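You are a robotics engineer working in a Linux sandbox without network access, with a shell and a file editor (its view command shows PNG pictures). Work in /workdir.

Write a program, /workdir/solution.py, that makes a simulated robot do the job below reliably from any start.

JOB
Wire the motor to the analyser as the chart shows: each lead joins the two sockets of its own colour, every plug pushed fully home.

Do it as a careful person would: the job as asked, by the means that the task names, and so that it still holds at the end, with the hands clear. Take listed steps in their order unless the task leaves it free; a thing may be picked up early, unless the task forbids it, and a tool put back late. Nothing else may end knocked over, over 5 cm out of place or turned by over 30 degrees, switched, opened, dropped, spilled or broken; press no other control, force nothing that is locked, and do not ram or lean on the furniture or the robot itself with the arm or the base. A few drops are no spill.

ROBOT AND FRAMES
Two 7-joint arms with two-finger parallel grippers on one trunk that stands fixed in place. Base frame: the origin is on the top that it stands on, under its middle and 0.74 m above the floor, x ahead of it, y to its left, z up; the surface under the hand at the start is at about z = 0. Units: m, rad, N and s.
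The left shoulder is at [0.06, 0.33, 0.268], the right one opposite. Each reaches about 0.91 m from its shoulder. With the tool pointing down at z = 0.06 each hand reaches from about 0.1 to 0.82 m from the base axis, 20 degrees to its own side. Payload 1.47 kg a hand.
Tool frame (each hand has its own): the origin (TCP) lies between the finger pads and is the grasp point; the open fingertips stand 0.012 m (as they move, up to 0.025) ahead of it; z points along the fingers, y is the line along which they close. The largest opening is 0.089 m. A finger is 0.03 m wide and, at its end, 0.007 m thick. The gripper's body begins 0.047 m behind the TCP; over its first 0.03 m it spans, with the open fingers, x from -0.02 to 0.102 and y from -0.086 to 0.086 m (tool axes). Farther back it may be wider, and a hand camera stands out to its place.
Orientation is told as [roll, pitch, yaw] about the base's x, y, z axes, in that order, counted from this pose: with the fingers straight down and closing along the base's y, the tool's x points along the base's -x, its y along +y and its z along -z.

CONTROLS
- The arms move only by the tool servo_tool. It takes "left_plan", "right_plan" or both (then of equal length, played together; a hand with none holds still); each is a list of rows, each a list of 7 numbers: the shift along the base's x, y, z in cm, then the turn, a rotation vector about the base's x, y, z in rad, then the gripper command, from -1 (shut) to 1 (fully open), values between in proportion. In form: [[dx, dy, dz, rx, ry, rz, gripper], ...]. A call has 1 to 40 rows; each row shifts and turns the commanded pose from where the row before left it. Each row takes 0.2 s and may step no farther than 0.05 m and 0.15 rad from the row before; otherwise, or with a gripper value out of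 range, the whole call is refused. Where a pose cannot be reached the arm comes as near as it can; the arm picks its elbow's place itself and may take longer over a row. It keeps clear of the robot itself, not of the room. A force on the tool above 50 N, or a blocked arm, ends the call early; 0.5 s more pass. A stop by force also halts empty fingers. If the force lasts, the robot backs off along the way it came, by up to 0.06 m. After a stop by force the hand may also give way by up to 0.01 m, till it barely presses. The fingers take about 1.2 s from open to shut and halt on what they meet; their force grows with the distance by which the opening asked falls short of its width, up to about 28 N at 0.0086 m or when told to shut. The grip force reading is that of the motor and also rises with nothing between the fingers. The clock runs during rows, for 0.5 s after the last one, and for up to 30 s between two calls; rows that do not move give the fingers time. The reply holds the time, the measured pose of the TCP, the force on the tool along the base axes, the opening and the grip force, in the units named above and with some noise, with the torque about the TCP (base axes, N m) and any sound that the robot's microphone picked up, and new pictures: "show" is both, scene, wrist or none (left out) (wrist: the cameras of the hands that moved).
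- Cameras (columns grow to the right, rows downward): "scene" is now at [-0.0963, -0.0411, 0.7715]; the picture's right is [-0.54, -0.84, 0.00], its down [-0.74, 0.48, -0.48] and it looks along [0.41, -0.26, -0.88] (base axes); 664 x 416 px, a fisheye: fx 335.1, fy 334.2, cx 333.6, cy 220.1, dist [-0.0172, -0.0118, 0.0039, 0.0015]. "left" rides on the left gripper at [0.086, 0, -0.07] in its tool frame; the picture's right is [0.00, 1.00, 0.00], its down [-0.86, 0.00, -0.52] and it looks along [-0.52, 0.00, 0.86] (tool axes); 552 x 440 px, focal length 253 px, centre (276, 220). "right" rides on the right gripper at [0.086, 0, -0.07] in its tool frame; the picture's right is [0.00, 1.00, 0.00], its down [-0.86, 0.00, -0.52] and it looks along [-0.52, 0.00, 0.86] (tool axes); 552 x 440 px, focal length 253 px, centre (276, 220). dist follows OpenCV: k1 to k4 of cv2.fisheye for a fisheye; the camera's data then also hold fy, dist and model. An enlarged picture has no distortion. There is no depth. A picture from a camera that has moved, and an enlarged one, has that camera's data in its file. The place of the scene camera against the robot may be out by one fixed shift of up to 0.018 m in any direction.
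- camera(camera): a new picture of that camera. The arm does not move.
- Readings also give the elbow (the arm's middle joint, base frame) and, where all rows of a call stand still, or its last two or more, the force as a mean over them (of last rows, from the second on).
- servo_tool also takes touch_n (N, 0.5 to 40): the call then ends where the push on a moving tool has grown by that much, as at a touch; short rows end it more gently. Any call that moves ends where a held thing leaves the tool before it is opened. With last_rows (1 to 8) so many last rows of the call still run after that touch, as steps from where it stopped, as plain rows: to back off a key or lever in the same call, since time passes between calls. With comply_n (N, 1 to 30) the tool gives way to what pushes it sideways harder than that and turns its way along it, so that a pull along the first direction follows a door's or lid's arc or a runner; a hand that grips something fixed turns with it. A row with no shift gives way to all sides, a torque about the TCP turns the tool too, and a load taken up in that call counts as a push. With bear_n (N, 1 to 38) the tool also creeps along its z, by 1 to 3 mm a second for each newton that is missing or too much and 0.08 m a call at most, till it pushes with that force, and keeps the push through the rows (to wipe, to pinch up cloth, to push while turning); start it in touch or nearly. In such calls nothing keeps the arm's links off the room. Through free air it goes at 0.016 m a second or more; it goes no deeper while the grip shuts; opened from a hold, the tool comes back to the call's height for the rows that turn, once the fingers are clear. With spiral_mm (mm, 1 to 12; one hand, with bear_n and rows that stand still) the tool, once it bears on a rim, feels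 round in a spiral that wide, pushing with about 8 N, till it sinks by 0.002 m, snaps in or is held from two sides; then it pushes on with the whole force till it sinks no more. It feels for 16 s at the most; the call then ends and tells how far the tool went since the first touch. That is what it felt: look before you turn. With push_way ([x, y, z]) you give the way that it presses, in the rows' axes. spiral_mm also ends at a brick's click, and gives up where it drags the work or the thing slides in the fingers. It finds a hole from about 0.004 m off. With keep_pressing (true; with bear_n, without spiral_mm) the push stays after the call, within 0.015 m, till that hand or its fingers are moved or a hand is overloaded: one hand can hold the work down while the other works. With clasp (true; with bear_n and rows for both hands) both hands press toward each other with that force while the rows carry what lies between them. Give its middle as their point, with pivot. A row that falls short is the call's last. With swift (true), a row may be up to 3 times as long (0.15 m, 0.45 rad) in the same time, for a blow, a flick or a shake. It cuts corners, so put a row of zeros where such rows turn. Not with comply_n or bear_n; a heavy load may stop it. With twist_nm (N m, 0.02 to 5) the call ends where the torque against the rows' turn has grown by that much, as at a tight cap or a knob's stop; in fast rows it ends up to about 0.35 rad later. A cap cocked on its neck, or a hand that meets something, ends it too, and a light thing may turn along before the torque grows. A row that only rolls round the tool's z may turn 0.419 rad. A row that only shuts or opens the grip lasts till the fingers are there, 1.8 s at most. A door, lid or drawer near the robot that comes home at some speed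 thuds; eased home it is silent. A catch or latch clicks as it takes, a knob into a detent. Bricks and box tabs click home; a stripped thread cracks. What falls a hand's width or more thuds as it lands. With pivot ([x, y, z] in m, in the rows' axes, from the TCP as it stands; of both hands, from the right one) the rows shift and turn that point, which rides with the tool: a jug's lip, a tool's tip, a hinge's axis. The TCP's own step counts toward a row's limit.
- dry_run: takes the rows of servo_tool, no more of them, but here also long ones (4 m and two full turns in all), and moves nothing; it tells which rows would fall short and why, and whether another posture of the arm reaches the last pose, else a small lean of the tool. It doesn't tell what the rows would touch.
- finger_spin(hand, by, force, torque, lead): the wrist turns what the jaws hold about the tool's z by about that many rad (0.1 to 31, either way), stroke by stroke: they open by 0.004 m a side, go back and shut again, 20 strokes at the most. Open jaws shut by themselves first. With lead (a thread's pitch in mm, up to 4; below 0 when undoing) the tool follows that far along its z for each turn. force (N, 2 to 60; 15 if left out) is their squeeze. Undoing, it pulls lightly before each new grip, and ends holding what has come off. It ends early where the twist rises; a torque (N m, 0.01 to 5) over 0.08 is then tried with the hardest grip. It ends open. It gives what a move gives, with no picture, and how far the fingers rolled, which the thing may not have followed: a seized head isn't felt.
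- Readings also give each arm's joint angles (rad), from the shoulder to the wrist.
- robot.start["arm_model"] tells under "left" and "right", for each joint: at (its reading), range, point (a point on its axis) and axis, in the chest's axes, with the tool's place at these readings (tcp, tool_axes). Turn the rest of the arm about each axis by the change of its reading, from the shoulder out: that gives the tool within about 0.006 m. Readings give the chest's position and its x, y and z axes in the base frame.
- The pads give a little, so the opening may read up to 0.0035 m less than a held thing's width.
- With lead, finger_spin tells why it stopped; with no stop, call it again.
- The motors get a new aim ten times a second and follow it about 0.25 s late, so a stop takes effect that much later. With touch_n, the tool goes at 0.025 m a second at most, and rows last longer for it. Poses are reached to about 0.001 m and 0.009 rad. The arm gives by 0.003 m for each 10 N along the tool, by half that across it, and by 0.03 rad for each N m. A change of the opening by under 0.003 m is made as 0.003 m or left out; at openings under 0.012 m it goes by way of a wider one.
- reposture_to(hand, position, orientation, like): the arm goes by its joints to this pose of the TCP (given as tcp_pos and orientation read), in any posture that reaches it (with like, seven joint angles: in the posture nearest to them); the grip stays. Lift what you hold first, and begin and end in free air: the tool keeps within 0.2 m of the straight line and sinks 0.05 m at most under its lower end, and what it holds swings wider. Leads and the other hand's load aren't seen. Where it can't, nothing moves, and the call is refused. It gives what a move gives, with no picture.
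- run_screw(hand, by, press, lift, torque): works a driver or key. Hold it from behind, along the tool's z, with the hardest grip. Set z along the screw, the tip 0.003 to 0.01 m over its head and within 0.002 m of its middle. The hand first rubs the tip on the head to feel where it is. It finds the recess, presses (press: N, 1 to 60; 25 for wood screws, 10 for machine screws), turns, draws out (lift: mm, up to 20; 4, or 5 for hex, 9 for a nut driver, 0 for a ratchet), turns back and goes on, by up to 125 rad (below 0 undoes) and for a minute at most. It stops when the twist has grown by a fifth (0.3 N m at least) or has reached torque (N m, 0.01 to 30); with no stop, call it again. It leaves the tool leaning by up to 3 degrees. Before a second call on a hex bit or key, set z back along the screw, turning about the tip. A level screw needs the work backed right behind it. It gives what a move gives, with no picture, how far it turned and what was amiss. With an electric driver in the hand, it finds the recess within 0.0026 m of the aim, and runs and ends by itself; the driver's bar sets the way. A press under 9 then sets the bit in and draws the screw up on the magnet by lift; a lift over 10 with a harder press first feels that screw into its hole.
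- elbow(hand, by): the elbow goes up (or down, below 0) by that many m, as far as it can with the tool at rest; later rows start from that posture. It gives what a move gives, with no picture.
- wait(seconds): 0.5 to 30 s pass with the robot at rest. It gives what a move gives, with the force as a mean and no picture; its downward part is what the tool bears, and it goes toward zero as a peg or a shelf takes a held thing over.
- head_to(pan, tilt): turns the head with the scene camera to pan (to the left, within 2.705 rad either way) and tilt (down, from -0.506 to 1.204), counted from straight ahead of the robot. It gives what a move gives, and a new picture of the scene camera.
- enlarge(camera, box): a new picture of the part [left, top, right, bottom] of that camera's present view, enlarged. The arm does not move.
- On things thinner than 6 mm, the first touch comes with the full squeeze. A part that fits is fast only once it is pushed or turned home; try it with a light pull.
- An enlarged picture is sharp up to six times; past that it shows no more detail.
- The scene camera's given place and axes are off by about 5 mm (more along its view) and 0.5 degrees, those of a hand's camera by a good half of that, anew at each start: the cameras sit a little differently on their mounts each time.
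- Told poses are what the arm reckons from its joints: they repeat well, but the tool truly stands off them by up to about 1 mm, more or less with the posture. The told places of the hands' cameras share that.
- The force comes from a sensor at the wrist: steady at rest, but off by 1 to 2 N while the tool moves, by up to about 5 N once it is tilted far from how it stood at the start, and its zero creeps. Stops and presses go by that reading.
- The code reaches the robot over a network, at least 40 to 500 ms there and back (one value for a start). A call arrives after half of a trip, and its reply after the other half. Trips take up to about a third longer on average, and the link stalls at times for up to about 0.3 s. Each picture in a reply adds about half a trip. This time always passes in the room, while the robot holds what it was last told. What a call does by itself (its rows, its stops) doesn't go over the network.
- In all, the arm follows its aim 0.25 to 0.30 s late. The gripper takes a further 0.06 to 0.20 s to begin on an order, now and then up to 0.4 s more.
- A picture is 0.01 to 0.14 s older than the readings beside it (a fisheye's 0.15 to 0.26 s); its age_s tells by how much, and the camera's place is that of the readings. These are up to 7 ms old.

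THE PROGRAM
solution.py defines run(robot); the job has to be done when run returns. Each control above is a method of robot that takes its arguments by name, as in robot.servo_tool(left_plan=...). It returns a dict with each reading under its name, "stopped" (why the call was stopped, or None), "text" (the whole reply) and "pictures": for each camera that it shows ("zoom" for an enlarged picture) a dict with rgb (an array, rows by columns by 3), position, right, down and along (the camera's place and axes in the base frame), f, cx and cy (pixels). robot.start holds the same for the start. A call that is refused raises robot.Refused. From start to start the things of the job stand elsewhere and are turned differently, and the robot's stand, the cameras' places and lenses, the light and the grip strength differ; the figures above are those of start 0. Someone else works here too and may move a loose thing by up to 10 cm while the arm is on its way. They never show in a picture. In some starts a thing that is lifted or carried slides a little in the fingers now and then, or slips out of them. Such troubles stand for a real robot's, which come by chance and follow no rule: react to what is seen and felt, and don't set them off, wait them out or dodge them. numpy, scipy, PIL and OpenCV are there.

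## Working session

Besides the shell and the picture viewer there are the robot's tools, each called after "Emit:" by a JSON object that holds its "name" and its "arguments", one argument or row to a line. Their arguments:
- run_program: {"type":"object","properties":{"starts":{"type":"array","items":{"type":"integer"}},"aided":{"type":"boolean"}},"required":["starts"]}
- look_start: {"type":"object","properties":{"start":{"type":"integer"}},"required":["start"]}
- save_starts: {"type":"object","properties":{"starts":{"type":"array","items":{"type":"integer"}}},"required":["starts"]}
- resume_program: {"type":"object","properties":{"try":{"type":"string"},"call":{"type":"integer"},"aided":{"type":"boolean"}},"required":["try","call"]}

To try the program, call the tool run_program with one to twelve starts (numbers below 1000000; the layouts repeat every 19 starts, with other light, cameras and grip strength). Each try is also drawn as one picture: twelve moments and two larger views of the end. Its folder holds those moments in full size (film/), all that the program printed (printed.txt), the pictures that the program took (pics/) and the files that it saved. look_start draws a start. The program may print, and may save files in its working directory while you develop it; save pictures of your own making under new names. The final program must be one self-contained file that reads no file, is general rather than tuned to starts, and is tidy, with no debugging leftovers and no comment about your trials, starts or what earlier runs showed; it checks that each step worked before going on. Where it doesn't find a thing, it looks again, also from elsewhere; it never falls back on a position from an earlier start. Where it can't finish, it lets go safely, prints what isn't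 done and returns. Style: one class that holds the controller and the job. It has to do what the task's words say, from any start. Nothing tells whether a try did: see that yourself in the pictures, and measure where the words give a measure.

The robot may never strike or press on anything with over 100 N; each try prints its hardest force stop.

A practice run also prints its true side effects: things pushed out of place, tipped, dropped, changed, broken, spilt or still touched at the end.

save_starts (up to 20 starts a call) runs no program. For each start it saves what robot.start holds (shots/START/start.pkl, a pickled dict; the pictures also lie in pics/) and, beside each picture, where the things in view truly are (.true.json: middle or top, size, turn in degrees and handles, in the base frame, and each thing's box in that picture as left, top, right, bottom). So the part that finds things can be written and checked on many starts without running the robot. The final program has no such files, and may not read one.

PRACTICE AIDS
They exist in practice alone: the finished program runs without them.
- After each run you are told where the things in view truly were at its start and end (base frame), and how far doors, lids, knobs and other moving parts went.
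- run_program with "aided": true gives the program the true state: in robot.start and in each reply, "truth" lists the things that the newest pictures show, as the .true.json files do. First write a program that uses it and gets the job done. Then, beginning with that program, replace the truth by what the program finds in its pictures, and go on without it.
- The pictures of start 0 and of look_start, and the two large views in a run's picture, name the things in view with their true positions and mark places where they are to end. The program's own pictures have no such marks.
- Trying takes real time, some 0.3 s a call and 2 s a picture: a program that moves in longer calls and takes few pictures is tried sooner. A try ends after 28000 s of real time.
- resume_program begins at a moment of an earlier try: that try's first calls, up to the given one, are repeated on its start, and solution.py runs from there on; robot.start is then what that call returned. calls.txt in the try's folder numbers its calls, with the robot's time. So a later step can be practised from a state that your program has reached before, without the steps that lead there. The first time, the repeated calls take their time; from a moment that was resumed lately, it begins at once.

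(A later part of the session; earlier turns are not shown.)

```bash
cd /workdir; cat dev/parts/20_class.py dev/parts/30_arm.py dev/parts/40_look.py dev/parts/45_survey.py
```

```text
class Wiring:
    def __init__(self, robot):
        self.robot = robot
        self.troubles = (RuntimeError, ValueError, cv2.error, robot.Refused)
        self.now = robot.start
        model = robot.start["arm_model"]
        self.shoulder = {h: np.add(robot.start["chest position"], model[h]["point"][0]) for h in HANDS}
        self.limits = {h: np.array(model[h]["range"]) for h in HANDS}
        self.opening = {h: FULL_WIDTH for h in HANDS}
        self.snapped = False
        self.random = np.random.default_rng(0)
        self.grips = dict.fromkeys(HANDS)
        self.dangling = []
        self.mount_error = {camera: np.zeros(6) for camera in (*HANDS, "scene")}
        self.last_view = {camera: self.as_view(camera, robot.start["pictures"][camera]) for camera in HANDS}
        self.room = [box(low, high) for low, high in POST_BOXES]
        self.rig = None
        self.sockets = {}
        self.plugged = []
        self.loose = {}
        self.setbacks = dict.fromkeys(LEADS, 0)
        self.tried = []

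    def open_sockets(self, lead):
        return [(lead, block) for block in ROUND_SOCKETS if (lead, block) not in self.plugged]

    def socket_pose(self, name, rig=None):
        origin, axes = rig or self.rig
        return origin + axes @ (ROW, self.sockets[name], FACE), axes

    # ------------------------------------------------------------------ arm model

    def frames(self, hand, q):
        q = np.asarray(q, float)
        R = np.broadcast_to(np.eye(3), q.shape[:-1] + (3, 3))
        t = np.broadcast_to(self.shoulder[hand], q.shape[:-1] + (3,))
        Rs, ts = [R], [t]
        for i, point in enumerate(JOINT_POINTS):
            after = R @ (about(1, q[..., i]) if i % 2 else about(2, MIRROR[hand] * q[..., i]))
            t = t + (R - after) @ point
            R = after
            Rs.append(R)
            ts.append(t)
        return np.stack(Rs, -3), np.stack(ts, -2)

    def forward(self, hand, q):
        R, t = self.frames(hand, q)
        return R[..., 7, :, :] @ TCP + t[..., 7, :], R[..., 7, :, :] @ TOOL_AT_ZERO

    def balls(self, hand, q):
        R, t = self.frames(hand, q)
        local = np.vstack([LINK_BALLS[:, 1:4] * [1, MIRROR[hand], 1], TCP + HAND_BALLS[:, :3] @ TOOL_AT_ZERO])
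        return apply(R[..., BALL_LINK, :, :], local) + t[..., BALL_LINK, :]

    def postures(self, hand, p, R, step=0.06):
        """All sets of joint angles that reach a pose, sampled along the last joint."""
        s = MIRROR[hand]
        low, high = self.limits[hand].T
        q7 = np.tile(np.arange(low[6], high[6], step), 4)
        branch, flip = np.repeat([[1, -1, 1, -1], [1, 1, -1, -1]], len(q7) // 4, axis=1)
        R6 = R @ TOOL_AT_ZERO @ about(2, -s * q7)
        reach = p + R6 @ (WRIST - TCP) - self.shoulder[hand]
        fore = WRIST - ELBOW
        a, b = np.linalg.norm(ELBOW), np.linalg.norm(fore)
        with np.errstate(invalid="ignore", divide="ignore"):
            q4 = np.arccos(((reach ** 2).sum(1) - a * a - b * b) / (2 * a * b))
            q4 += np.arctan2(ELBOW[0], ELBOW[2]) - np.arctan2(fore[0], fore[2])
            R4 = about(1, q4)
            u0, u = unit(ELBOW + R4 @ fore), unit(reach)
            cos = (R4[:, :, 2] * u0).sum(1)
            n0 = unit(R4[:, :, 2] - cos[:, None] * u0)
            along = (R6[:, :, 1] * u).sum(1)
            across = unit(R6[:, :, 1] - along[:, None] * u)
            c = -cos * along / np.sqrt((1 - cos ** 2) * (1 - along ** 2))
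            n = c[:, None] * across + (branch * np.sqrt(1 - c * c))[:, None] * np.cross(u, across)
        R3 = np.stack([u, n, np.cross(u, n)], -1) @ np.stack([u0, n0, np.cross(u0, n0)], -2)
        rest = np.swapaxes(R3 @ R4, 1, 2) @ R6
        q = np.column_stack([
            s * np.arctan2(flip * R3[:, 1, 2], flip * R3[:, 0, 2]), flip * np.arccos(np.clip(R3[:, 2, 2], -1, 1)),
            s * np.arctan2(flip * R3[:, 2, 1], -flip * R3[:, 2, 0]), q4,
            s * np.arctan2(-rest[:, 0, 1], rest[:, 1, 1]), np.arctan2(-rest[:, 2, 0], rest[:, 2, 2]), q7])
        return q[((q > low) & (q < high)).all(1)]

    def jacobian(self, hand, q):
        """The tool's pose in postures q, and how each joint shifts and turns it."""
        Rs, ts = self.frames(hand, q)
        tcp = Rs[..., 7, :, :] @ TCP + ts[..., 7, :]
        axes = np.stack([Rs[..., i, :, 1] if i % 2 else MIRROR[hand] * Rs[..., i, :, 2] for i in range(7)], -2)
        points = apply(Rs[..., :7, :, :], JOINT_POINTS) + ts[..., :7, :]
        return tcp, Rs[..., 7, :, :] @ TOOL_AT_ZERO, np.concatenate([np.cross(axes, tcp[..., None, :] - points), axes], -1)

    def follow(self, hand, q, p, R):
        """The least joint motion from the postures q to a near pose, as the robot's servo makes it."""
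        for _ in range(2):
            tcp, axes, Jt = self.jacobian(hand, q)
            D = R @ np.swapaxes(axes, -1, -2)
            turn = (D - np.swapaxes(D, -1, -2))[..., [2, 0, 1], [1, 2, 0]] / 2
            miss = np.concatenate([p - tcp, turn], -1)[..., None]
            q = q + (Jt @ np.linalg.solve(np.swapaxes(Jt, -1, -2) @ Jt + 1e-5 * np.eye(6), miss))[..., 0]
        return q

    def play_left(self, hand, q):
        """How far postures are from the joints' ends, on the scale of a clearance."""
        low, high = self.limits[hand].T
        return 0.15 * (np.minimum(q - low, high - q).min(-1) - 0.04)

    def deftness(self, hand, q):
        """How far postures are from those in which the tool cannot move every way, on the scale of a clearance."""
        Jt = self.jacobian(hand, q)[2] * (1, 1, 1, 0.2, 0.2, 0.2)
        weakest = np.sqrt(np.abs(np.linalg.eigvalsh(np.swapaxes(Jt, -1, -2) @ Jt)[..., 0]))
        return np.minimum(0.4 * (weakest - 0.035), self.play_left(hand, q) - 0.006)

    def standing_plugs(self):
        return [box(*corners, *self.socket_pose(socket)) for socket in self.plugged for corners in STANDING_BOXES]

    def obstacles(self):
        rig = [box(low, high, *self.rig) for low, high in RIG_BOXES] if self.rig else []
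        return self.room + rig + self.standing_plugs()

    def clearance(self, hand, q, floor=0.0, alone=False):
        """Room to spare in postures q (m): to the world, the other arm and the arm itself."""
        balls = self.balls(hand, q)
        moving = BALL_LINK >= 2
        centres, reach = balls[..., moving, :], (BALL_RADIUS + BALL_MARGIN)[moving]
        others = self.balls(OTHER[hand], self.joints(OTHER[hand]))
        apart = (centres ** 2).sum(-1)[..., None] - 2 * centres @ others.T + (others ** 2).sum(-1)
        gap = np.minimum(box_gap(centres, self.obstacles()), (np.sqrt(apart) - BALL_RADIUS - 0.02).min(-1) + alone)
        gap = np.minimum(gap, centres[..., 2] - floor * (BALL_LINK[moving] >= 5))
        i, j = SELF_PAIRS
        own = np.linalg.norm(balls[..., i, :] - balls[..., j, :], axis=-1) - BALL_RADIUS[i] - BALL_RADIUS[j] - 0.01
        return np.minimum((gap - reach).min(-1), own.min(-1))

    def trace(self, hand, q, poses, leeway=0.0, alone=False):
        """Plays a way of the tool from the postures q. Gives the postures at its end and the least room on it.

        Poses out of reach count as a lack of room, and so do, less the leeway, joints that near their ends or race.
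        """
        q = np.array(q, float, ndmin=2)
        least = self.clearance(hand, q, alone=alone)
        for p, R in steps(poses, 0.035, 0.2):
            live = np.flatnonzero(least > -0.03)
            if not len(live):
                break
            after = self.follow(hand, q[live], p, R)
            ease = np.minimum(0.2 * (0.55 - np.abs(after - q[live]).max(-1)), self.play_left(hand, after))
            reach = 0.1 - 50 * np.linalg.norm(self.forward(hand, after)[0] - p, axis=-1)
            least[live] = np.min([least[live], ease + leeway, reach, self.clearance(hand, after, alone=alone)], 0)
            q[live] = after
        return q, least

    def free_air(self, hand, q):
        """Clearance of a hand that has to stay above the cords and away from a hanging lead."""
        p, R = self.forward(hand, q)
        tips = p + 0.005 * R[..., 2]
        fingers = np.minimum(box_gap(tips, self.obstacles()) - 0.045, tips[..., 2] - 0.02 - CORD_HEIGHT)
        parts = np.concatenate([self.balls(hand, q), tips[..., None, :]], -2)
        cord = (box_gap(parts, self.dangling) - np.r_[BALL_RADIUS, 0.055]).min(-1)
        return np.min([self.clearance(hand, q, CORD_HEIGHT - 0.02), fingers, cord, self.play_left(hand, q)], 0)

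    def route(self, hand, start, goal):
        """Postures to pass on a free way by the joints, or None."""
        t = np.linspace(0, 1, 16)[:, None, None]
        need = min(0.005, *(self.free_air(hand, np.array([start, goal])) - 0.004))

        def linked(a, b):
            return self.free_air(hand, a + t * (b - a)).min(0) >= need

        if linked(np.array([start, goal]), (start + goal) / 2).all():
            return [goal]
        for spread in (0.1, 0.25, 0.5, 0.5, 0.9, 0.9):
            share = self.random.uniform(0, 1, (80, 7))
            vias = (1 - share) * (start + goal) / 2 + share * PARKED + self.random.normal(0, spread, (80, 7))
            vias = vias[self.free_air(hand, vias) > 0.015]
            ways = np.array([(start, a, b, goal) for a, b in product(vias[linked(start, vias)], vias[linked(goal, vias)])])
            if len(ways):
                legs = np.abs(np.diff(ways, axis=1)).max(-1)
                ways = ways[np.argsort(legs.sum(1) + 10 * (legs[:, 1] > 0))[:80]]
                for _, first, last, _ in ways[linked(ways[:, 1], ways[:, 2])]:
                    return [first] * (first != last).any().item() + [last, goal]
        return None

    # ------------------------------------------------------------------ moving

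    def joints(self, hand):
        return np.array(self.now[hand + "_joint angles"])

    def pose(self, hand):
        turn = Rotation.from_euler("xyz", self.now[hand + "_orientation"]).as_matrix()
        return np.array(self.now[hand + "_tcp_pos"]), turn @ TOOL_DOWN

    def force(self, hand):
        return np.array(self.now[hand + "_ft_force"])

    def width(self, hand):
        return self.now[hand + "_width"]

    def play(self, hand, rows, **options):
        """Runs rows of shift (m) and turn. Returns why they were stopped, if they were."""
        grip = float(np.clip(2 * self.opening[hand] / FULL_WIDTH - 1, -1, 1))
        rows = [[float(x) for x in (*np.multiply(row[:3], 100), *row[3:], grip)] for row in rows]
        self.now = self.robot.servo_tool(**{hand + "_plan": rows}, **options)
        self.snapped |= "snap" in self.now["text"]
        return self.now["stopped"]

    def is_free(self, hand, *poses):
        """Whether the tool can go through the poses from where it is."""
        room = self.trace(hand, self.joints(hand), [self.pose(hand), *poses], leeway=0.06)[1][0]
        return room >= min(-0.008, self.clearance(hand, self.joints(hand)) - 0.002)

    def swing_elbow(self, hand, *poses):
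        """Swings the arm, with the tool at rest, to the posture that leaves most room on a way."""
        here, drift = self.pose(hand), np.array([[1.0], [-1.0]])
        chain = [np.tile(self.joints(hand), (2, 1))]
        for _ in range(16):
            idle = np.linalg.svd(self.jacobian(hand, chain[-1])[2])[0][..., -1]
            drift = idle * np.sign((idle * drift).sum(-1, keepdims=True))
            chain.append(self.follow(hand, chain[-1] + 0.12 * drift, *here))
        chain = np.array(chain)
        passed = np.minimum.accumulate(np.minimum(self.clearance(hand, chain), self.play_left(hand, chain)))
        rooms = self.trace(hand, chain.reshape(-1, 7), [here, *poses])[1].reshape(-1, 2)
        worth = np.minimum(rooms, 0.012) - 0.0003 * np.arange(len(chain))[:, None] - 10 * (passed < np.minimum(passed[0], 0))
        far, way = np.unravel_index(worth.argmax(), worth.shape)
        for q in chain[far:0:-3, way][::-1]:
            self.reposture(hand, q)

    def glide(self, hand, *poses, pace=0.03, touch=None):
        """Moves the tool through the poses while its way is free. Tells whether it met something, when it feels.

        The arm picks its elbow's place itself, so a long way is checked anew stretch by stretch.
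        """
        way = steps([self.pose(hand), *poses], pace, min(0.14, 8 * pace))
        stretch = min(40, round(0.12 / pace))
        last = self.pose(hand)
        for first in range(0, len(way), stretch):
            rest = way[first:] if first else poses
            if not self.is_free(hand, *rest):
                self.swing_elbow(hand, *rest)
                if not self.is_free(hand, *rest):
                    raise RuntimeError("the arm's way is not free")
            part = way[first:first + stretch]
            rows = [np.r_[p1 - p0, turn_between(R0, R1)] for (p0, R0), (p1, R1) in zip([last, *part], part)]
            stopped = self.play(hand, rows, **({"touch_n": touch} if touch else {}))
            if stopped and touch and "as much as was asked" in stopped:
                return True
            if stopped:
                raise RuntimeError(stopped)
            last = part[-1]
            if np.linalg.norm(self.pose(hand)[0] - last[0]) > 0.015:
                raise RuntimeError("the arm fell short")
        return False

    def shift(self, hand, by, **options):
        p, R = self.pose(hand)
        return self.glide(hand, (p + by, R), **options)

    def set_opening(self, hand, width):
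        self.opening[hand] = width
        self.play(hand, [STILL] * 2)

    def reposture(self, hand, q, halvings=2):
        """Goes straight to a posture by the joints; in shorter legs if that is refused."""
        p, R = self.forward(hand, q)
        angles = Rotation.from_matrix(R @ TOOL_DOWN).as_euler("xyz")
        try:
            self.now = self.robot.reposture_to(hand=hand, position=p.tolist(), orientation=angles.tolist(), like=q.tolist())
        except self.robot.Refused:
            if not halvings:
                raise
            self.reposture(hand, (self.joints(hand) + q) / 2, halvings - 1)
            self.reposture(hand, q, halvings - 1)
        if self.now["stopped"]:
            raise RuntimeError(self.now["stopped"])

    def travel(self, hand, goal):
        """Takes a hand to a posture through free air."""
        way = self.route(hand, self.joints(hand), goal)
        if way is None:
            raise RuntimeError("no free way for the arm")
        for end in way:
            start = self.joints(hand)
            t = np.linspace(0, 1, 13)[:, None]
            tips = self.forward(hand, start + t * (end - start))[0]
            bow = np.linalg.norm(tips - tips[0] - t * (tips[-1] - tips[0]), axis=1).max()
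            sag = min(tips[0, 2], tips[-1, 2]) - tips[:, 2].min()
            parts = int(np.ceil(np.sqrt(max(bow / 0.15, sag / 0.035, 1e-6))))
            for q in np.linspace(start, end, parts + 1)[1:]:
                self.reposture(hand, q)

    def park(self, hand):
        if np.abs(self.joints(hand) - PARKED)[:6].max() > 0.1:
            self.travel(hand, np.r_[PARKED[:6], np.clip(self.joints(hand)[6], -2.6, 2.6)])

    def easiest(self, hand, postures, spare):
        """How good postures are: roomy first, then near to where the arm is."""
        away = np.abs(postures - self.joints(hand))
        return np.minimum(spare, 0.03) - 0.004 * away[:, :6].max(1) - 0.001 * away.sum(1)

    def go_to(self, hand, p, R):
        postures = self.postures(hand, p, R)
        spare = self.free_air(hand, postures)
        if not (spare > 0).any():
            return False
        postures, spare = postures[spare > 0], spare[spare > 0]
        return self.attempt(self.travel, hand, postures[self.easiest(hand, postures, spare).argmax()])

    # ------------------------------------------------------------------ pictures

    def as_view(self, camera, picture):
        view = dict(picture, camera=camera, position=np.array(picture["position"]),
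                    axes=np.column_stack([picture["right"], picture["down"], picture["along"]]),
                    image=levelled(picture["rgb"]), mount=np.eye(3))
        if camera in HANDS:
            view["tcp"], view["mount"] = self.pose(camera)
            view["width"] = self.width(camera)
        return corrected(view, self.mount_error[camera])

    def see(self, camera):
        self.last_view[camera] = self.as_view(camera, self.robot.camera(camera=camera)["pictures"][camera])
        return self.last_view[camera]

    def zoom(self, camera, target, size):
        """An enlarged view that spans `size` metres round a point."""
        whole = self.last_view[camera]
        if camera in HANDS:
            p, R = self.pose(camera)
            target = whole["tcp"] + whole["mount"] @ R.T @ (target - p)
        limit = np.array(whole["image"].shape[1::-1])
        side = np.clip(size * whole["f"] / np.linalg.norm(target - whole["position"]), limit[0] / 6, limit[1])
        span = np.array([side, side * limit[1] / limit[0] if camera in HANDS else side])
        corner = np.clip(project(whole, target) - span / 2, 0, limit - span)
        reply = self.robot.enlarge(camera=camera, box=[int(x) for x in (*corner, *(corner + span))])
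        return self.as_view(camera, reply["pictures"]["zoom"])

    def look_from(self, hand, target, yaw, distance=0.3):
        """Brings the hand's camera over a point, with the fingers down and out of its sight."""
        R = tool_axes(yaw, 0)
        return self.go_to(hand, target - R @ (CAMERA_PLACE + distance * unit((-0.42, 0, 1))), R)

    # ------------------------------------------------------------------ the bench

    def find_room(self, view):
        """Takes the table's left and far edges for walls, and finds the chart's foot."""
        grid = level_grid((0.4, 0.05, 0), (0.6, 0.75), 0.004)
        green = paint(sample(view, grid), "green")
        top = cv2.morphologyEx(np.uint8(green > 0.5), cv2.MORPH_OPEN, np.ones((5, 5)))
        _, labels, stats, _ = cv2.connectedComponentsWithStats(top)
        points = grid[(labels > 0) & (stats[labels, cv2.CC_STAT_AREA] > 0.1 * top.sum())][:, :2]
        yaw = np.radians((cv2.minAreaRect(points.astype(np.float32))[2] + 45) % 90 - 45)
        axes = about(2, yaw)
        high = np.percentile(points @ axes[:2, :2], 99.7, axis=0)
        self.room = [box(*corners) for corners in POST_BOXES]
        self.room += [box((high[0], -2, -1), (3, 2, 2), axes=axes), box((-2, high[1], -1), (2, 3, 2), axes=axes)]
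        w = CHART_HALF
        foot = stencil(0.004, (-0.02, 0.016, -w - 0.025, w + 0.025, -1), (0, 0.016, -w, w, 1))
        score, yaws = search(paint(sample(view, grid), "white") - green, foot, np.radians(np.arange(-40, 41, 2)))
        cell = np.unravel_index(score.argmax(), score.shape)
        if score[cell] < 0.9:
            raise RuntimeError("the chart is not seen")
        board = about(2, yaws[cell]) @ about(1, CHART_LEAN)
        self.room.append(box((0, -w, 0), (0.1, w, CHART_LENGTH), grid[cell], board))

    def find_rig(self, view):
        """Finds the rig anew by its white blocks and coloured rings."""
        grid = level_grid((0.32, 0, FACE), (0.3, 0.42), 0.003)
        colours = sample(view, grid)
        blocks = stencil(0.003, (-0.07, 0.07, -0.155, 0.155, -1),
                         (-0.06, -0.02, 0.014, 0.142, 1), (-0.06, 0.058, -0.142, -0.012, 1))
        rings = stencil(0.003, (ROW - 0.016, ROW + 0.016, -0.14, 0.14, -1),
                        *((ROW - 0.007, ROW + 0.007, y - 0.007, y + 0.007, 1) for y in sum(ROUND_SOCKETS.values(), ())))
        best = -np.inf
        for yaw in np.radians(np.arange(-45, 46, 2.5)):
            score = search(paint(colours, "white"), blocks, [yaw])[0] + search(paint(colours, "vivid"), rings, [yaw])[0]
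            if score.max() > best:
                best, pose = score.max(), (grid[np.unravel_index(score.argmax(), score.shape)] - FACE * UP, about(2, yaw))
        if best < 0.6:
            raise RuntimeError("the rig is not seen")
        return pose

    def fit_rig(self, views, rig, reaches=NEAR):
        """The rig's pose fitted to views, and the best share of its marks that a view shows in place."""
        parts = rig_parts()
        x, shares = fit(lambda x: [(view, parts, nudged(rig, x)) for view in views],
                        [0.005, 0.005, 0.001, 0.002, 0.002, 0.02], reaches)
        return nudged(rig, x), max(shares)

    def calibrate(self, hand):
        """Finds how a hand's camera sits on its mount, from views of the rig from two sides."""
        origin, axes = self.rig
        views = []
        for turn in (0, np.pi, np.pi / 2, -np.pi / 2):
            row, yaw = origin + axes @ (ROW, 0, FACE), heading(axes[:, 0]) + turn
            if len(views) < 2 and (self.look_from(hand, row, yaw, 0.27) or self.look_from(hand, row, yaw, 0.33)):
                views.append(self.zoom(hand, origin + FACE * UP, 0.45))
        self.park(hand)
        if not views:
            raise RuntimeError("the %s hand gets no view of the rig" % hand)
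        found = [self.find_rig(view) for view in views]
        rig, parts = (np.mean([p for p, _ in found], 0), found[0][1]), rig_parts()

        def arrange(x):
            p, R = nudged(rig, np.r_[x[:2], 0, 0, 0, x[2]])
            return [(corrected(view, x[3:9]), parts, (p + slack, R)) for view, slack in zip(views, x[9:].reshape(-1, 3))]

        x, shares = fit(arrange, [0.01, 0.01, 0.05] + [0.003] * 3 + [0.005] * 3 + [0.0005] * 3 * len(views), ROUGH)
        if min(shares) < 0.3:
            raise RuntimeError("the %s hand's views of the rig disagree" % hand)
        self.mount_error[hand] += x[3:9]
        self.rig = nudged(rig, np.r_[x[:2], 0, 0, 0, x[2]])

    def overview(self, x=0.24):
        """Enlarged views of the left and the right half of the bench."""
        for hand in HANDS:
            self.park(hand)
        return [self.zoom("scene", np.array([x, y, 0]), 0.5) for y in (0.21, -0.21)]

    def survey(self):
        """Clears the view, finds the bench, sets the cameras right and reads the sockets' colours."""
        side = max((self.balls("left", self.joints("left"))[:, 1] + BALL_RADIUS).max(), 0.47) + 0.025
        self.room = self.room[:len(POST_BOXES)] + [box((-2, side, -1), (2, 3, 2))]
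        for hand in HANDS:
            self.park(hand)
        self.now = self.robot.head_to(pan=0, tilt=1.15)
        whole = self.see("scene")
        self.find_room(whole)
        self.rig = self.find_rig(whole)
        for hand in HANDS:
            self.calibrate(hand)
        whole, halves, parts = self.see("scene"), self.overview(), rig_parts()
        offset = np.r_[self.rig[0] - self.find_rig(whole)[0], 0, 0, 0]
        x, shares = fit(lambda x: [(corrected(view, offset + x), parts, self.rig) for view in halves],
                        [0.01] * 3 + [0.009] * 3, ROUGH)
        if np.linalg.norm(offset) > 0.04 or max(shares) < 0.3:
            raise RuntimeError("the rig has moved")
        self.mount_error["scene"] += offset + x
        self.find_room(corrected(whole, offset + x))
        self.read_sockets([corrected(view, offset + x) for view in halves])

    def read_sockets(self, views):
        origin, axes = self.rig
        for block, places in ROUND_SOCKETS.items():
            rings = np.array([solid((FACE, (ROW, y) + 0.0065 * circle(16))) for y in places]) @ axes.T + origin
            seen = {lead: sum(paint(sample(view, rings), lead).mean(1) for view in views) for lead in PHASES}
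            order = max(permutations(PHASES), key=lambda order: sum(seen[lead][k] for k, lead in enumerate(order)))
            if sum(seen[lead][k] > 0.2 for k, lead in enumerate(order)) < 2:
                raise RuntimeError("the sockets' colours are not seen")
            self.sockets.update({(lead, block): y for lead, y in zip(order, places)})
            self.sockets["black", block] = FLAT_SOCKETS[block]
```

```bash
cd /workdir; cat dev/parts/50_find.py dev/parts/55_plan.py
```

```text
    # ------------------------------------------------------------------ finding plugs

    def known_things(self):
        """The corners of what may look like a plug from above: the post, the chart, the rig's parts, plugs in place."""
        origin, axes = self.rig
        boxes = self.room[:len(POST_BOXES)] + self.room[-1:] + [box(*RIG_BOXES[-1], *self.rig)] + self.standing_plugs()
        return [box_corners(*b) for b in boxes] + [origin + corners @ axes.T for corners, _ in rig_parts()]

    def paint_map(self, view, lead, middle, known):
        """A picture of the lead's paint, of pin metal and of thick spots of the paint, without what is known."""
        if view["camera"] in HANDS:
            known = known + [view["tcp"] + hull @ view["mount"].T for hull in finger_hulls(view["width"])]
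        own = paint(view["image"], lead)
        metal = paint(view["image"], "silver" if lead == "black" else "gold") * (1 - own * (lead == "black"))
        for corners in known:
            if ((corners - view["position"]) @ view["axes"][:, 2] > 0.01).all():
                cv2.fillConvexPoly(own, cv2.convexHull(project(view, corners).clip(-2e4, 2e4).astype(np.int32)), 0)
        pixel = np.linalg.norm(middle - view["position"]) / view["f"]
        near, wide = (cv2.GaussianBlur(own, (0, 0), blur / pixel) for blur in (0.0035, 0.012))
        return view, cv2.GaussianBlur(np.dstack([own, metal, near - 0.7 * wide]), (0, 0), 0.0005 / pixel)

    def guesses(self, views, lead, middle, half, heights, tilts, known):
        """Rough poses of plugs round a point, best first."""
        maps = [self.paint_map(view, lead, middle, known) for view in views]
        plan = level_grid(middle * (1, 1, 0), half, 0.003)
        grid = np.stack([plan + z * UP for z in heights])
        thick = np.min([np.nan_to_num(sample(view, grid, colours)[..., 2]) for view, colours in maps], 0)
        cells = np.argwhere(thick > 0.3)
        spots, rank = grid[tuple(cells.T)], thick[tuple(cells.T)]
        ways = np.array([(np.cos(yaw) * np.cos(tilt), np.sin(yaw) * np.cos(tilt), -np.sin(tilt))
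                         for yaw in np.arange(0, 2 * np.pi, 0.17) for tilt in tilts])
        free = (1, 1, len(heights) > 1)
        found = []
        while len(spots) and len(found) < 16:
            spot = spots[rank.argmax()]
            others = np.linalg.norm(spots - spot, axis=1) > 0.014
            spots, rank = spots[others], rank[others]
            first = ways[likeness(maps, lead, np.tile(spot, (len(ways), 1)), ways).argmax()]
            for way in (first, first * (-1, -1, 1)):
                place = spot
                for wobble in (1, 0.5, 0.25):
                    places = place + np.r_[[(0, 0, 0)], self.random.normal(0, 0.004 * wobble, (150, 3))] * free
                    tried = unit(way + np.r_[[(0, 0, 0)], self.random.normal(0, 0.25 * wobble, (150, 3))] * free)
                    score = likeness(maps, lead, places, tried)
                    place, way = places[score.argmax()], tried[score.argmax()]
                found.append((score.max(), (place + 0.012 * way, plug_axes(way))))
        return [pose for score, pose in sorted(found, key=lambda f: -f[0]) if score > 0.55]

    def measure(self, views, lead, pose, lying=False, reaches=NEAR):
        """Fits a plug to the edges in views; older views may be off a little. Gives its pose and the share seen."""
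        parts = plug_parts(lead)

        def place(x):
            p, R = nudged(pose, x)
            return (np.r_[p[:2], rest_height(parts, R) + x[6]] if lying else p), R

        def arrange(x):
            p, R = place(x)
            return [(view, parts, (p + shift, R)) for view, shift in zip(views, np.r_[0, 0, 0, x[7:]].reshape(-1, 3))]

        spread = [0.01, 0.01, 0.01, 0.2, 0.2, 0.25 if lead == "black" else 0.1, 0.0003]
        for view in views[1:]:
            spread += [0.001 if view["camera"] in HANDS else 0.003] * 3
        x, shares = fit(arrange, spread, reaches)
        return place(x), shares

    def loose_plugs(self, views, lead, middle, half, most=2):
        """The loose plugs of a lead round a point as (share of the outline seen, pose), best first."""
        found = []
        searches = [(views[:1], [0.0065], (0, 0.33)), (views[:2], np.arange(0.007, 0.15, 0.004), np.arange(-0.6, 1.3, 0.3))]
        for used, heights, tilts in searches[:len(views)]:
            for p, R in self.guesses(used, lead, middle, half, heights, tilts, self.known_things())[:2 * most + 2]:
                if any(share > 0.6 and np.linalg.norm(p - pose[0]) < 0.026 for share, pose in found):
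                    continue
                for roll in (0, np.pi / 2) if lead == "black" else (0,):
                    pose, shares = self.measure(used, lead, (p, R @ about(2, roll)), len(used) == 1)
                    found.append((np.mean(shares), pose))
                    if found[-1][0] > 0.6:
                        break
            if sum(share > 0.6 for share, _ in found) >= most:
                break
        return distinct(sorted((f for f in found if f[0] > 0.3), key=lambda f: -f[0]), lambda f: f[1])[:most]

    def spot(self, views, lead, guess):
        """The pose of a plug that was seen near a guess, from a close view and an older one; or None."""
        pose, shares = self.measure(views, lead, guess)
        if shares[0] < 0.5 or min(shares) < 0.3:
            found = [pose for _, pose in self.loose_plugs(views, lead, guess[0], (0.06, 0.06))]
            if not found:
                return None
            pose = min(found, key=lambda pose: np.linalg.norm(pose[0] - guess[0]))
        return self.measure(views, lead, pose, True)[0] if is_lying(lead, pose) else pose

    def hanging_plug(self, hand, lead, swing):
        """The pose of the plug at the catching place once it hangs still, or None.

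        Two of the views have the table behind it, the third is level.
        """
        (p, R), tool = catching_way((CATCH_PLACE, pin_down(swing)))
        stands = [(p + 0.15 * UP + aside * R[:, 1], R) for aside in (0.045, -0.045)] + [(p, R)]
        heights = CATCH_PLACE[2] + np.arange(-0.08, 0.08, 0.004)
        for seconds, least in ((10, 0.3), (20, 0.3), (30, 0.0)):
            self.get_ready(hand, lead, [*stands, tool])
            self.now = self.robot.wait(seconds=seconds)
            views = []
            for stand in stands:
                self.glide(hand, stand)
                views.append(self.zoom(hand, CATCH_PLACE, 0.25))
            guesses = self.guesses(views[:2], lead, CATCH_PLACE, (0.09, 0.09), heights, (0.7, 1.1, 1.5), [])
            found = [self.measure(views, lead, (place, axes @ about(2, roll))) for place, axes in guesses[:2]
                     for roll in (np.arange(4) * np.pi / 4 if lead == "black" else (0,))]
            if found:
                pose, shares = self.measure(views, lead, max(found, key=lambda f: sum(f[1]))[0], reaches=ROUGH)
                if min(shares) >= least and np.median(shares) > 0.3 and sum(shares) > 0.9 and pose[1][2, 2] < -0.35:
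                    return pose
        return None

    def close_views(self, target, size, count):
        """Up to `count` views of a place, each from another side."""
        views = []
        for hand in nearest_hands(target):
            for yaw in np.pi * np.array([1, 0.5, -0.5, 0.75, -0.75, 0]):
                if len(views) < count and self.look_from(hand, target, yaw):
                    views.append(self.zoom(hand, target, size))
            self.park(hand)
        return views

    def search_for(self, lead):
        """Looks for a lead's plugs with the hands' cameras, all round the rig."""
        for offset in np.roll(HIDING_PLACES, self.setbacks[lead], 0):
            target = self.rig[0] + self.rig[1] @ offset
            views = self.close_views(target, 0.35, 2)
            found = self.loose_plugs(views, lead, target, (0.16, 0.16)) if views else []
            if any(share > 0.45 for share, _ in found):
                self.loose[lead] = [(pose, views[0]) for share, pose in found if share > 0.45]
                return

    def is_covered(self, lead):
        """Whether the overview shows a lead in pieces, as when another one lies on it."""
        if len(self.loose[lead]) < 2:
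            return True
        view = self.loose[lead][0][1]
        pieces = cv2.connectedComponents(np.uint8(paint(view["image"], lead) > 0.3))[1]
        bodies = project(view, np.array([p - 0.005 * R[:, 2] for (p, R), _ in self.loose[lead]]))
        columns, rows = bodies.astype(int).clip(0, np.array(pieces.shape[::-1]) - 1).T
        first, second = pieces[rows, columns]
        return first != second or first == 0

    # ------------------------------------------------------------------ planning

    def finger_room(self, tool, opening, boxes):
        """Room between the fingers at a pose and the table or boxes."""
        local = np.vstack([(FINGER_BALLS[:, :3] + (0, opening / 2, 0)) * (1, side, 1) for side in (-1, 1)])
        centres = tool[0] + local @ tool[1].T
        return (np.minimum(box_gap(centres, boxes), centres[:, 2]) - np.tile(FINGER_BALLS[:, 3], 2)).min()

    def top_grip(self, plug, manner):
        """The tool's pose for taking a loose plug from above in a manner, as deep as there is room; or None."""
        turn, lean, opening = manner
        R = tool_axes(heading(plug[1][:, 2]) + turn, lean)
        ends = PAD_CORNERS @ R.T
        p = plug[0] - 0.013 * plug[1][:, 2] - ends.mean(0) + np.ptp(ends[:, 2]) / 4 * UP
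        tools = [(p + height * UP, R) for height in np.arange(-0.005, 0.0045, 0.0005)]
        return next((tool for tool in tools if self.finger_room(tool, opening, self.obstacles()) > 0.001), None)

    def tries_at(self, lead, plug):
        """The manners in which a plug has been tried where it lies now."""
        return [manner for name, manner, p in self.tried if name == lead and np.linalg.norm(p - plug[0]) < 0.02]

    def pick_options(self, lead):
        """The grips on a lead's loose plugs: the least tried first, then those that are clear of other plugs."""
        options = []
        for plug, view in self.loose[lead]:
            neighbours = [box((-0.007, -0.0085, -0.03), (0.007, 0.0085, 0.01), *pose)
                          for plugs in self.loose.values() for pose, _ in plugs if pose is not plug]
            tries = self.tries_at(lead, plug)
            for manner in product((np.pi, 0), (0, 0.35, -0.35, 0.7, -0.7), (0.032, 0.023)):
                tool = self.top_grip(plug, manner)
                if tool and manner not in tries:
                    crowding = max(0.003 - self.finger_room(raised(tool, 0.003), manner[2], neighbours), 0)
                    cost = len(tries) + 100 * crowding + 0.3 * abs(manner[1]) - 10 * manner[2] + 20 * tool[0][2]
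                    options.append((cost, plug, view, manner, tool))
        return [option[1:] for option in sorted(options, key=lambda option: option[0])]

    def pick_plans(self, lead):
        """Plans that bring a hand over a loose plug, down to it and up again with the whole lead."""
        for plug, view, manner, tool in self.pick_options(lead):
            for hand in nearest_hands(plug[0]):
                postures = self.postures(hand, *tool, step=0.12)
                room = np.minimum(self.clearance(hand, postures), self.deftness(hand, postures))
                postures, room = postures[room > 0], room[room > 0]
                starts, down = self.trace(hand, postures, [tool, above(tool, CORD_HEIGHT + 0.04)])
                up = self.trace(hand, starts, [above(tool, CORD_HEIGHT + 0.04), self.lifted(hand, tool)])[1]
                room = np.min([room, down, up, self.free_air(hand, starts)], 0)
                if (room > 0).any():
                    best = self.easiest(hand, starts, 3 * room).argmax()
                    yield SimpleNamespace(plug=plug, view=view, manner=manner, hand=hand, start=starts[best], room=room[best])

    def lifted(self, hand, tool):
        """A pose over a grip from which the whole lead hangs, drawn a little toward easy reach."""
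        easy = np.array([0.33, 0.25 * SIDE[hand], 0])
        return above((0.75 * tool[0] + 0.25 * easy, tool[1]), LIFTED)

    def seats(self, hand, socket):
        """Poses that a plug may have in a socket, with the gripper behind the row."""
        p, R = self.socket_pose(socket)
        swings = (0,) if socket[0] == "black" else (0, 0.3, -0.3, 0.6, -0.6)
        return [(p, R @ pin_down(SIDE[hand] * swing)) for swing in swings]

    def lane(self, tool, length=0.12):
        """Poses that lead from a socket backward and up. Coming in by them, the hand pushes arched cords aside."""
        over = raised(tool, 0.03)
        p, R = pitched(over, 0.5, over[0] + 0.03 * over[1][:, 2])
        places = p + np.arange(0.03, length + 0.005, 0.01)[:, None] * unit(tool[1][:, 0] * (1, 1, 0))
        room = (box_gap(places[:, None] + BULK[:, :3] @ R.T, self.room) - BULK[:, 3]).min(-1)
        entry = places[max((room > 0.015).sum() - 1, 0)], R
        return [over, entry, raised(entry, 0.09)]

    def ways_in(self, hand, postures, start, held, socket):
        """Plans that go from postures at a pose to a socket, with the room that each posture leaves.

        A lead's second plug comes by a short lane, so that its cord is not dragged behind the row.
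        """
        length = 0.12 if len(self.open_sockets(socket[0])) > 1 else 0.04
        for seat in self.seats(hand, socket):
            end = joined(seat, inverse(held))
            over, entry, _ = self.lane(end, length)
            way = [above(entry, np.clip(start[0][2], WAITING, CROSSING)), entry, over]
            seated, rooms = self.trace(hand, postures, [start, *way, end], alone=True)
            rooms = np.minimum(rooms, self.deftness(hand, seated))
            if self.finger_room(end, 0.015, self.standing_plugs()) > -0.001:
                yield SimpleNamespace(seat=seat, way=way, rooms=rooms, room=rooms.max(initial=-1))

    def get_ready(self, hand, lead, *ways):
        """Takes a hand to the start of the first way that it can go, and on to a lead's socket. Gives that way."""
        for least, way in product((0, -0.007), ways):
            postures = self.postures(hand, *way[0], step=0.1)
            ends, rooms = self.trace(hand, postures, way)
            rooms = np.min([rooms, self.free_air(hand, postures), self.deftness(hand, postures)], 0)
            if lead and (rooms > least).any():
                plan = best_of(self.ways_in(hand, ends, way[-1], good_hold(), (lead, BLOCK[hand])))
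                rooms = np.minimum(rooms, plan.rooms if plan else -1)
            if (rooms > least).any():
                self.travel(hand, postures[self.easiest(hand, postures, 3 * rooms).argmax()])
                return way
        raise RuntimeError("the %s hand has no posture for its next moves" % hand)

    def holding_axes(self, hand, swing, lean):
        """The tool's axes with its body swung and leaning to the hand's own side, and the held cord leaving inward."""
        flipped = pitch_of(self.grips[hand].held[1]) < 0
        return tool_axes(np.pi + SIDE[hand] * swing, -lean) @ about(2, np.pi * flipped)

    def holding_pose(self, hand, turn=0.0):
        """The pose from which a held lead hangs with its free plug at the catching place, turned so far."""
        R = about(0, -0.34 * SIDE[hand]) @ self.holding_axes(hand, np.pi / 2 + turn, 0)
        return CATCH_PLACE - free_end((np.zeros(3), R), self.grips[hand].held), R

    def turning(self, hand, start, end, dip=0.07):
        """The poses from one turn to another. They dip, since a plug that hangs still may not follow a small move."""
        turns = np.linspace(start, end, 1 + int(np.ceil(abs(end - start) / 0.3)))
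        return [raised(self.holding_pose(hand, turn), -dip) for turn in turns] + [self.holding_pose(hand, end)]

    def turning_range(self, hand, start):
        """The least and the greatest turn that a holding hand can make with ease."""
        free = [start]
        for end in (-4.8, -4.3, -3.8, -3.2, -2.6, -2.0, -1.4, -0.8, 0.2, 0.4, 0.6, 0.8, 1.2):
            q, room = self.trace(hand, self.joints(hand), [self.pose(hand), *self.turning(hand, start, end)], alone=True)
            free += [end] * bool(min(room, self.deftness(hand, q)) > 0)
        return min(free), max(free)

    def giving_pose(self, hand):
        """The pose in which a hand lets go of its end of a lead, when the other one holds it up."""
        return CATCH_PLACE + (0.05, 0.13 * SIDE[hand], 0.17), self.holding_axes(hand, np.pi / 2, 0.5)

    def waiting_pose(self, hand, socket):
        """Where a hand holds its plug while the other one works at a socket."""
        p, R = self.socket_pose(socket)
        return above((p + R @ (0.07, 0.17 * SIDE[hand], 0), R @ tool_axes(np.pi + SIDE[hand] * 1.3, -0.5)), WAITING)
```

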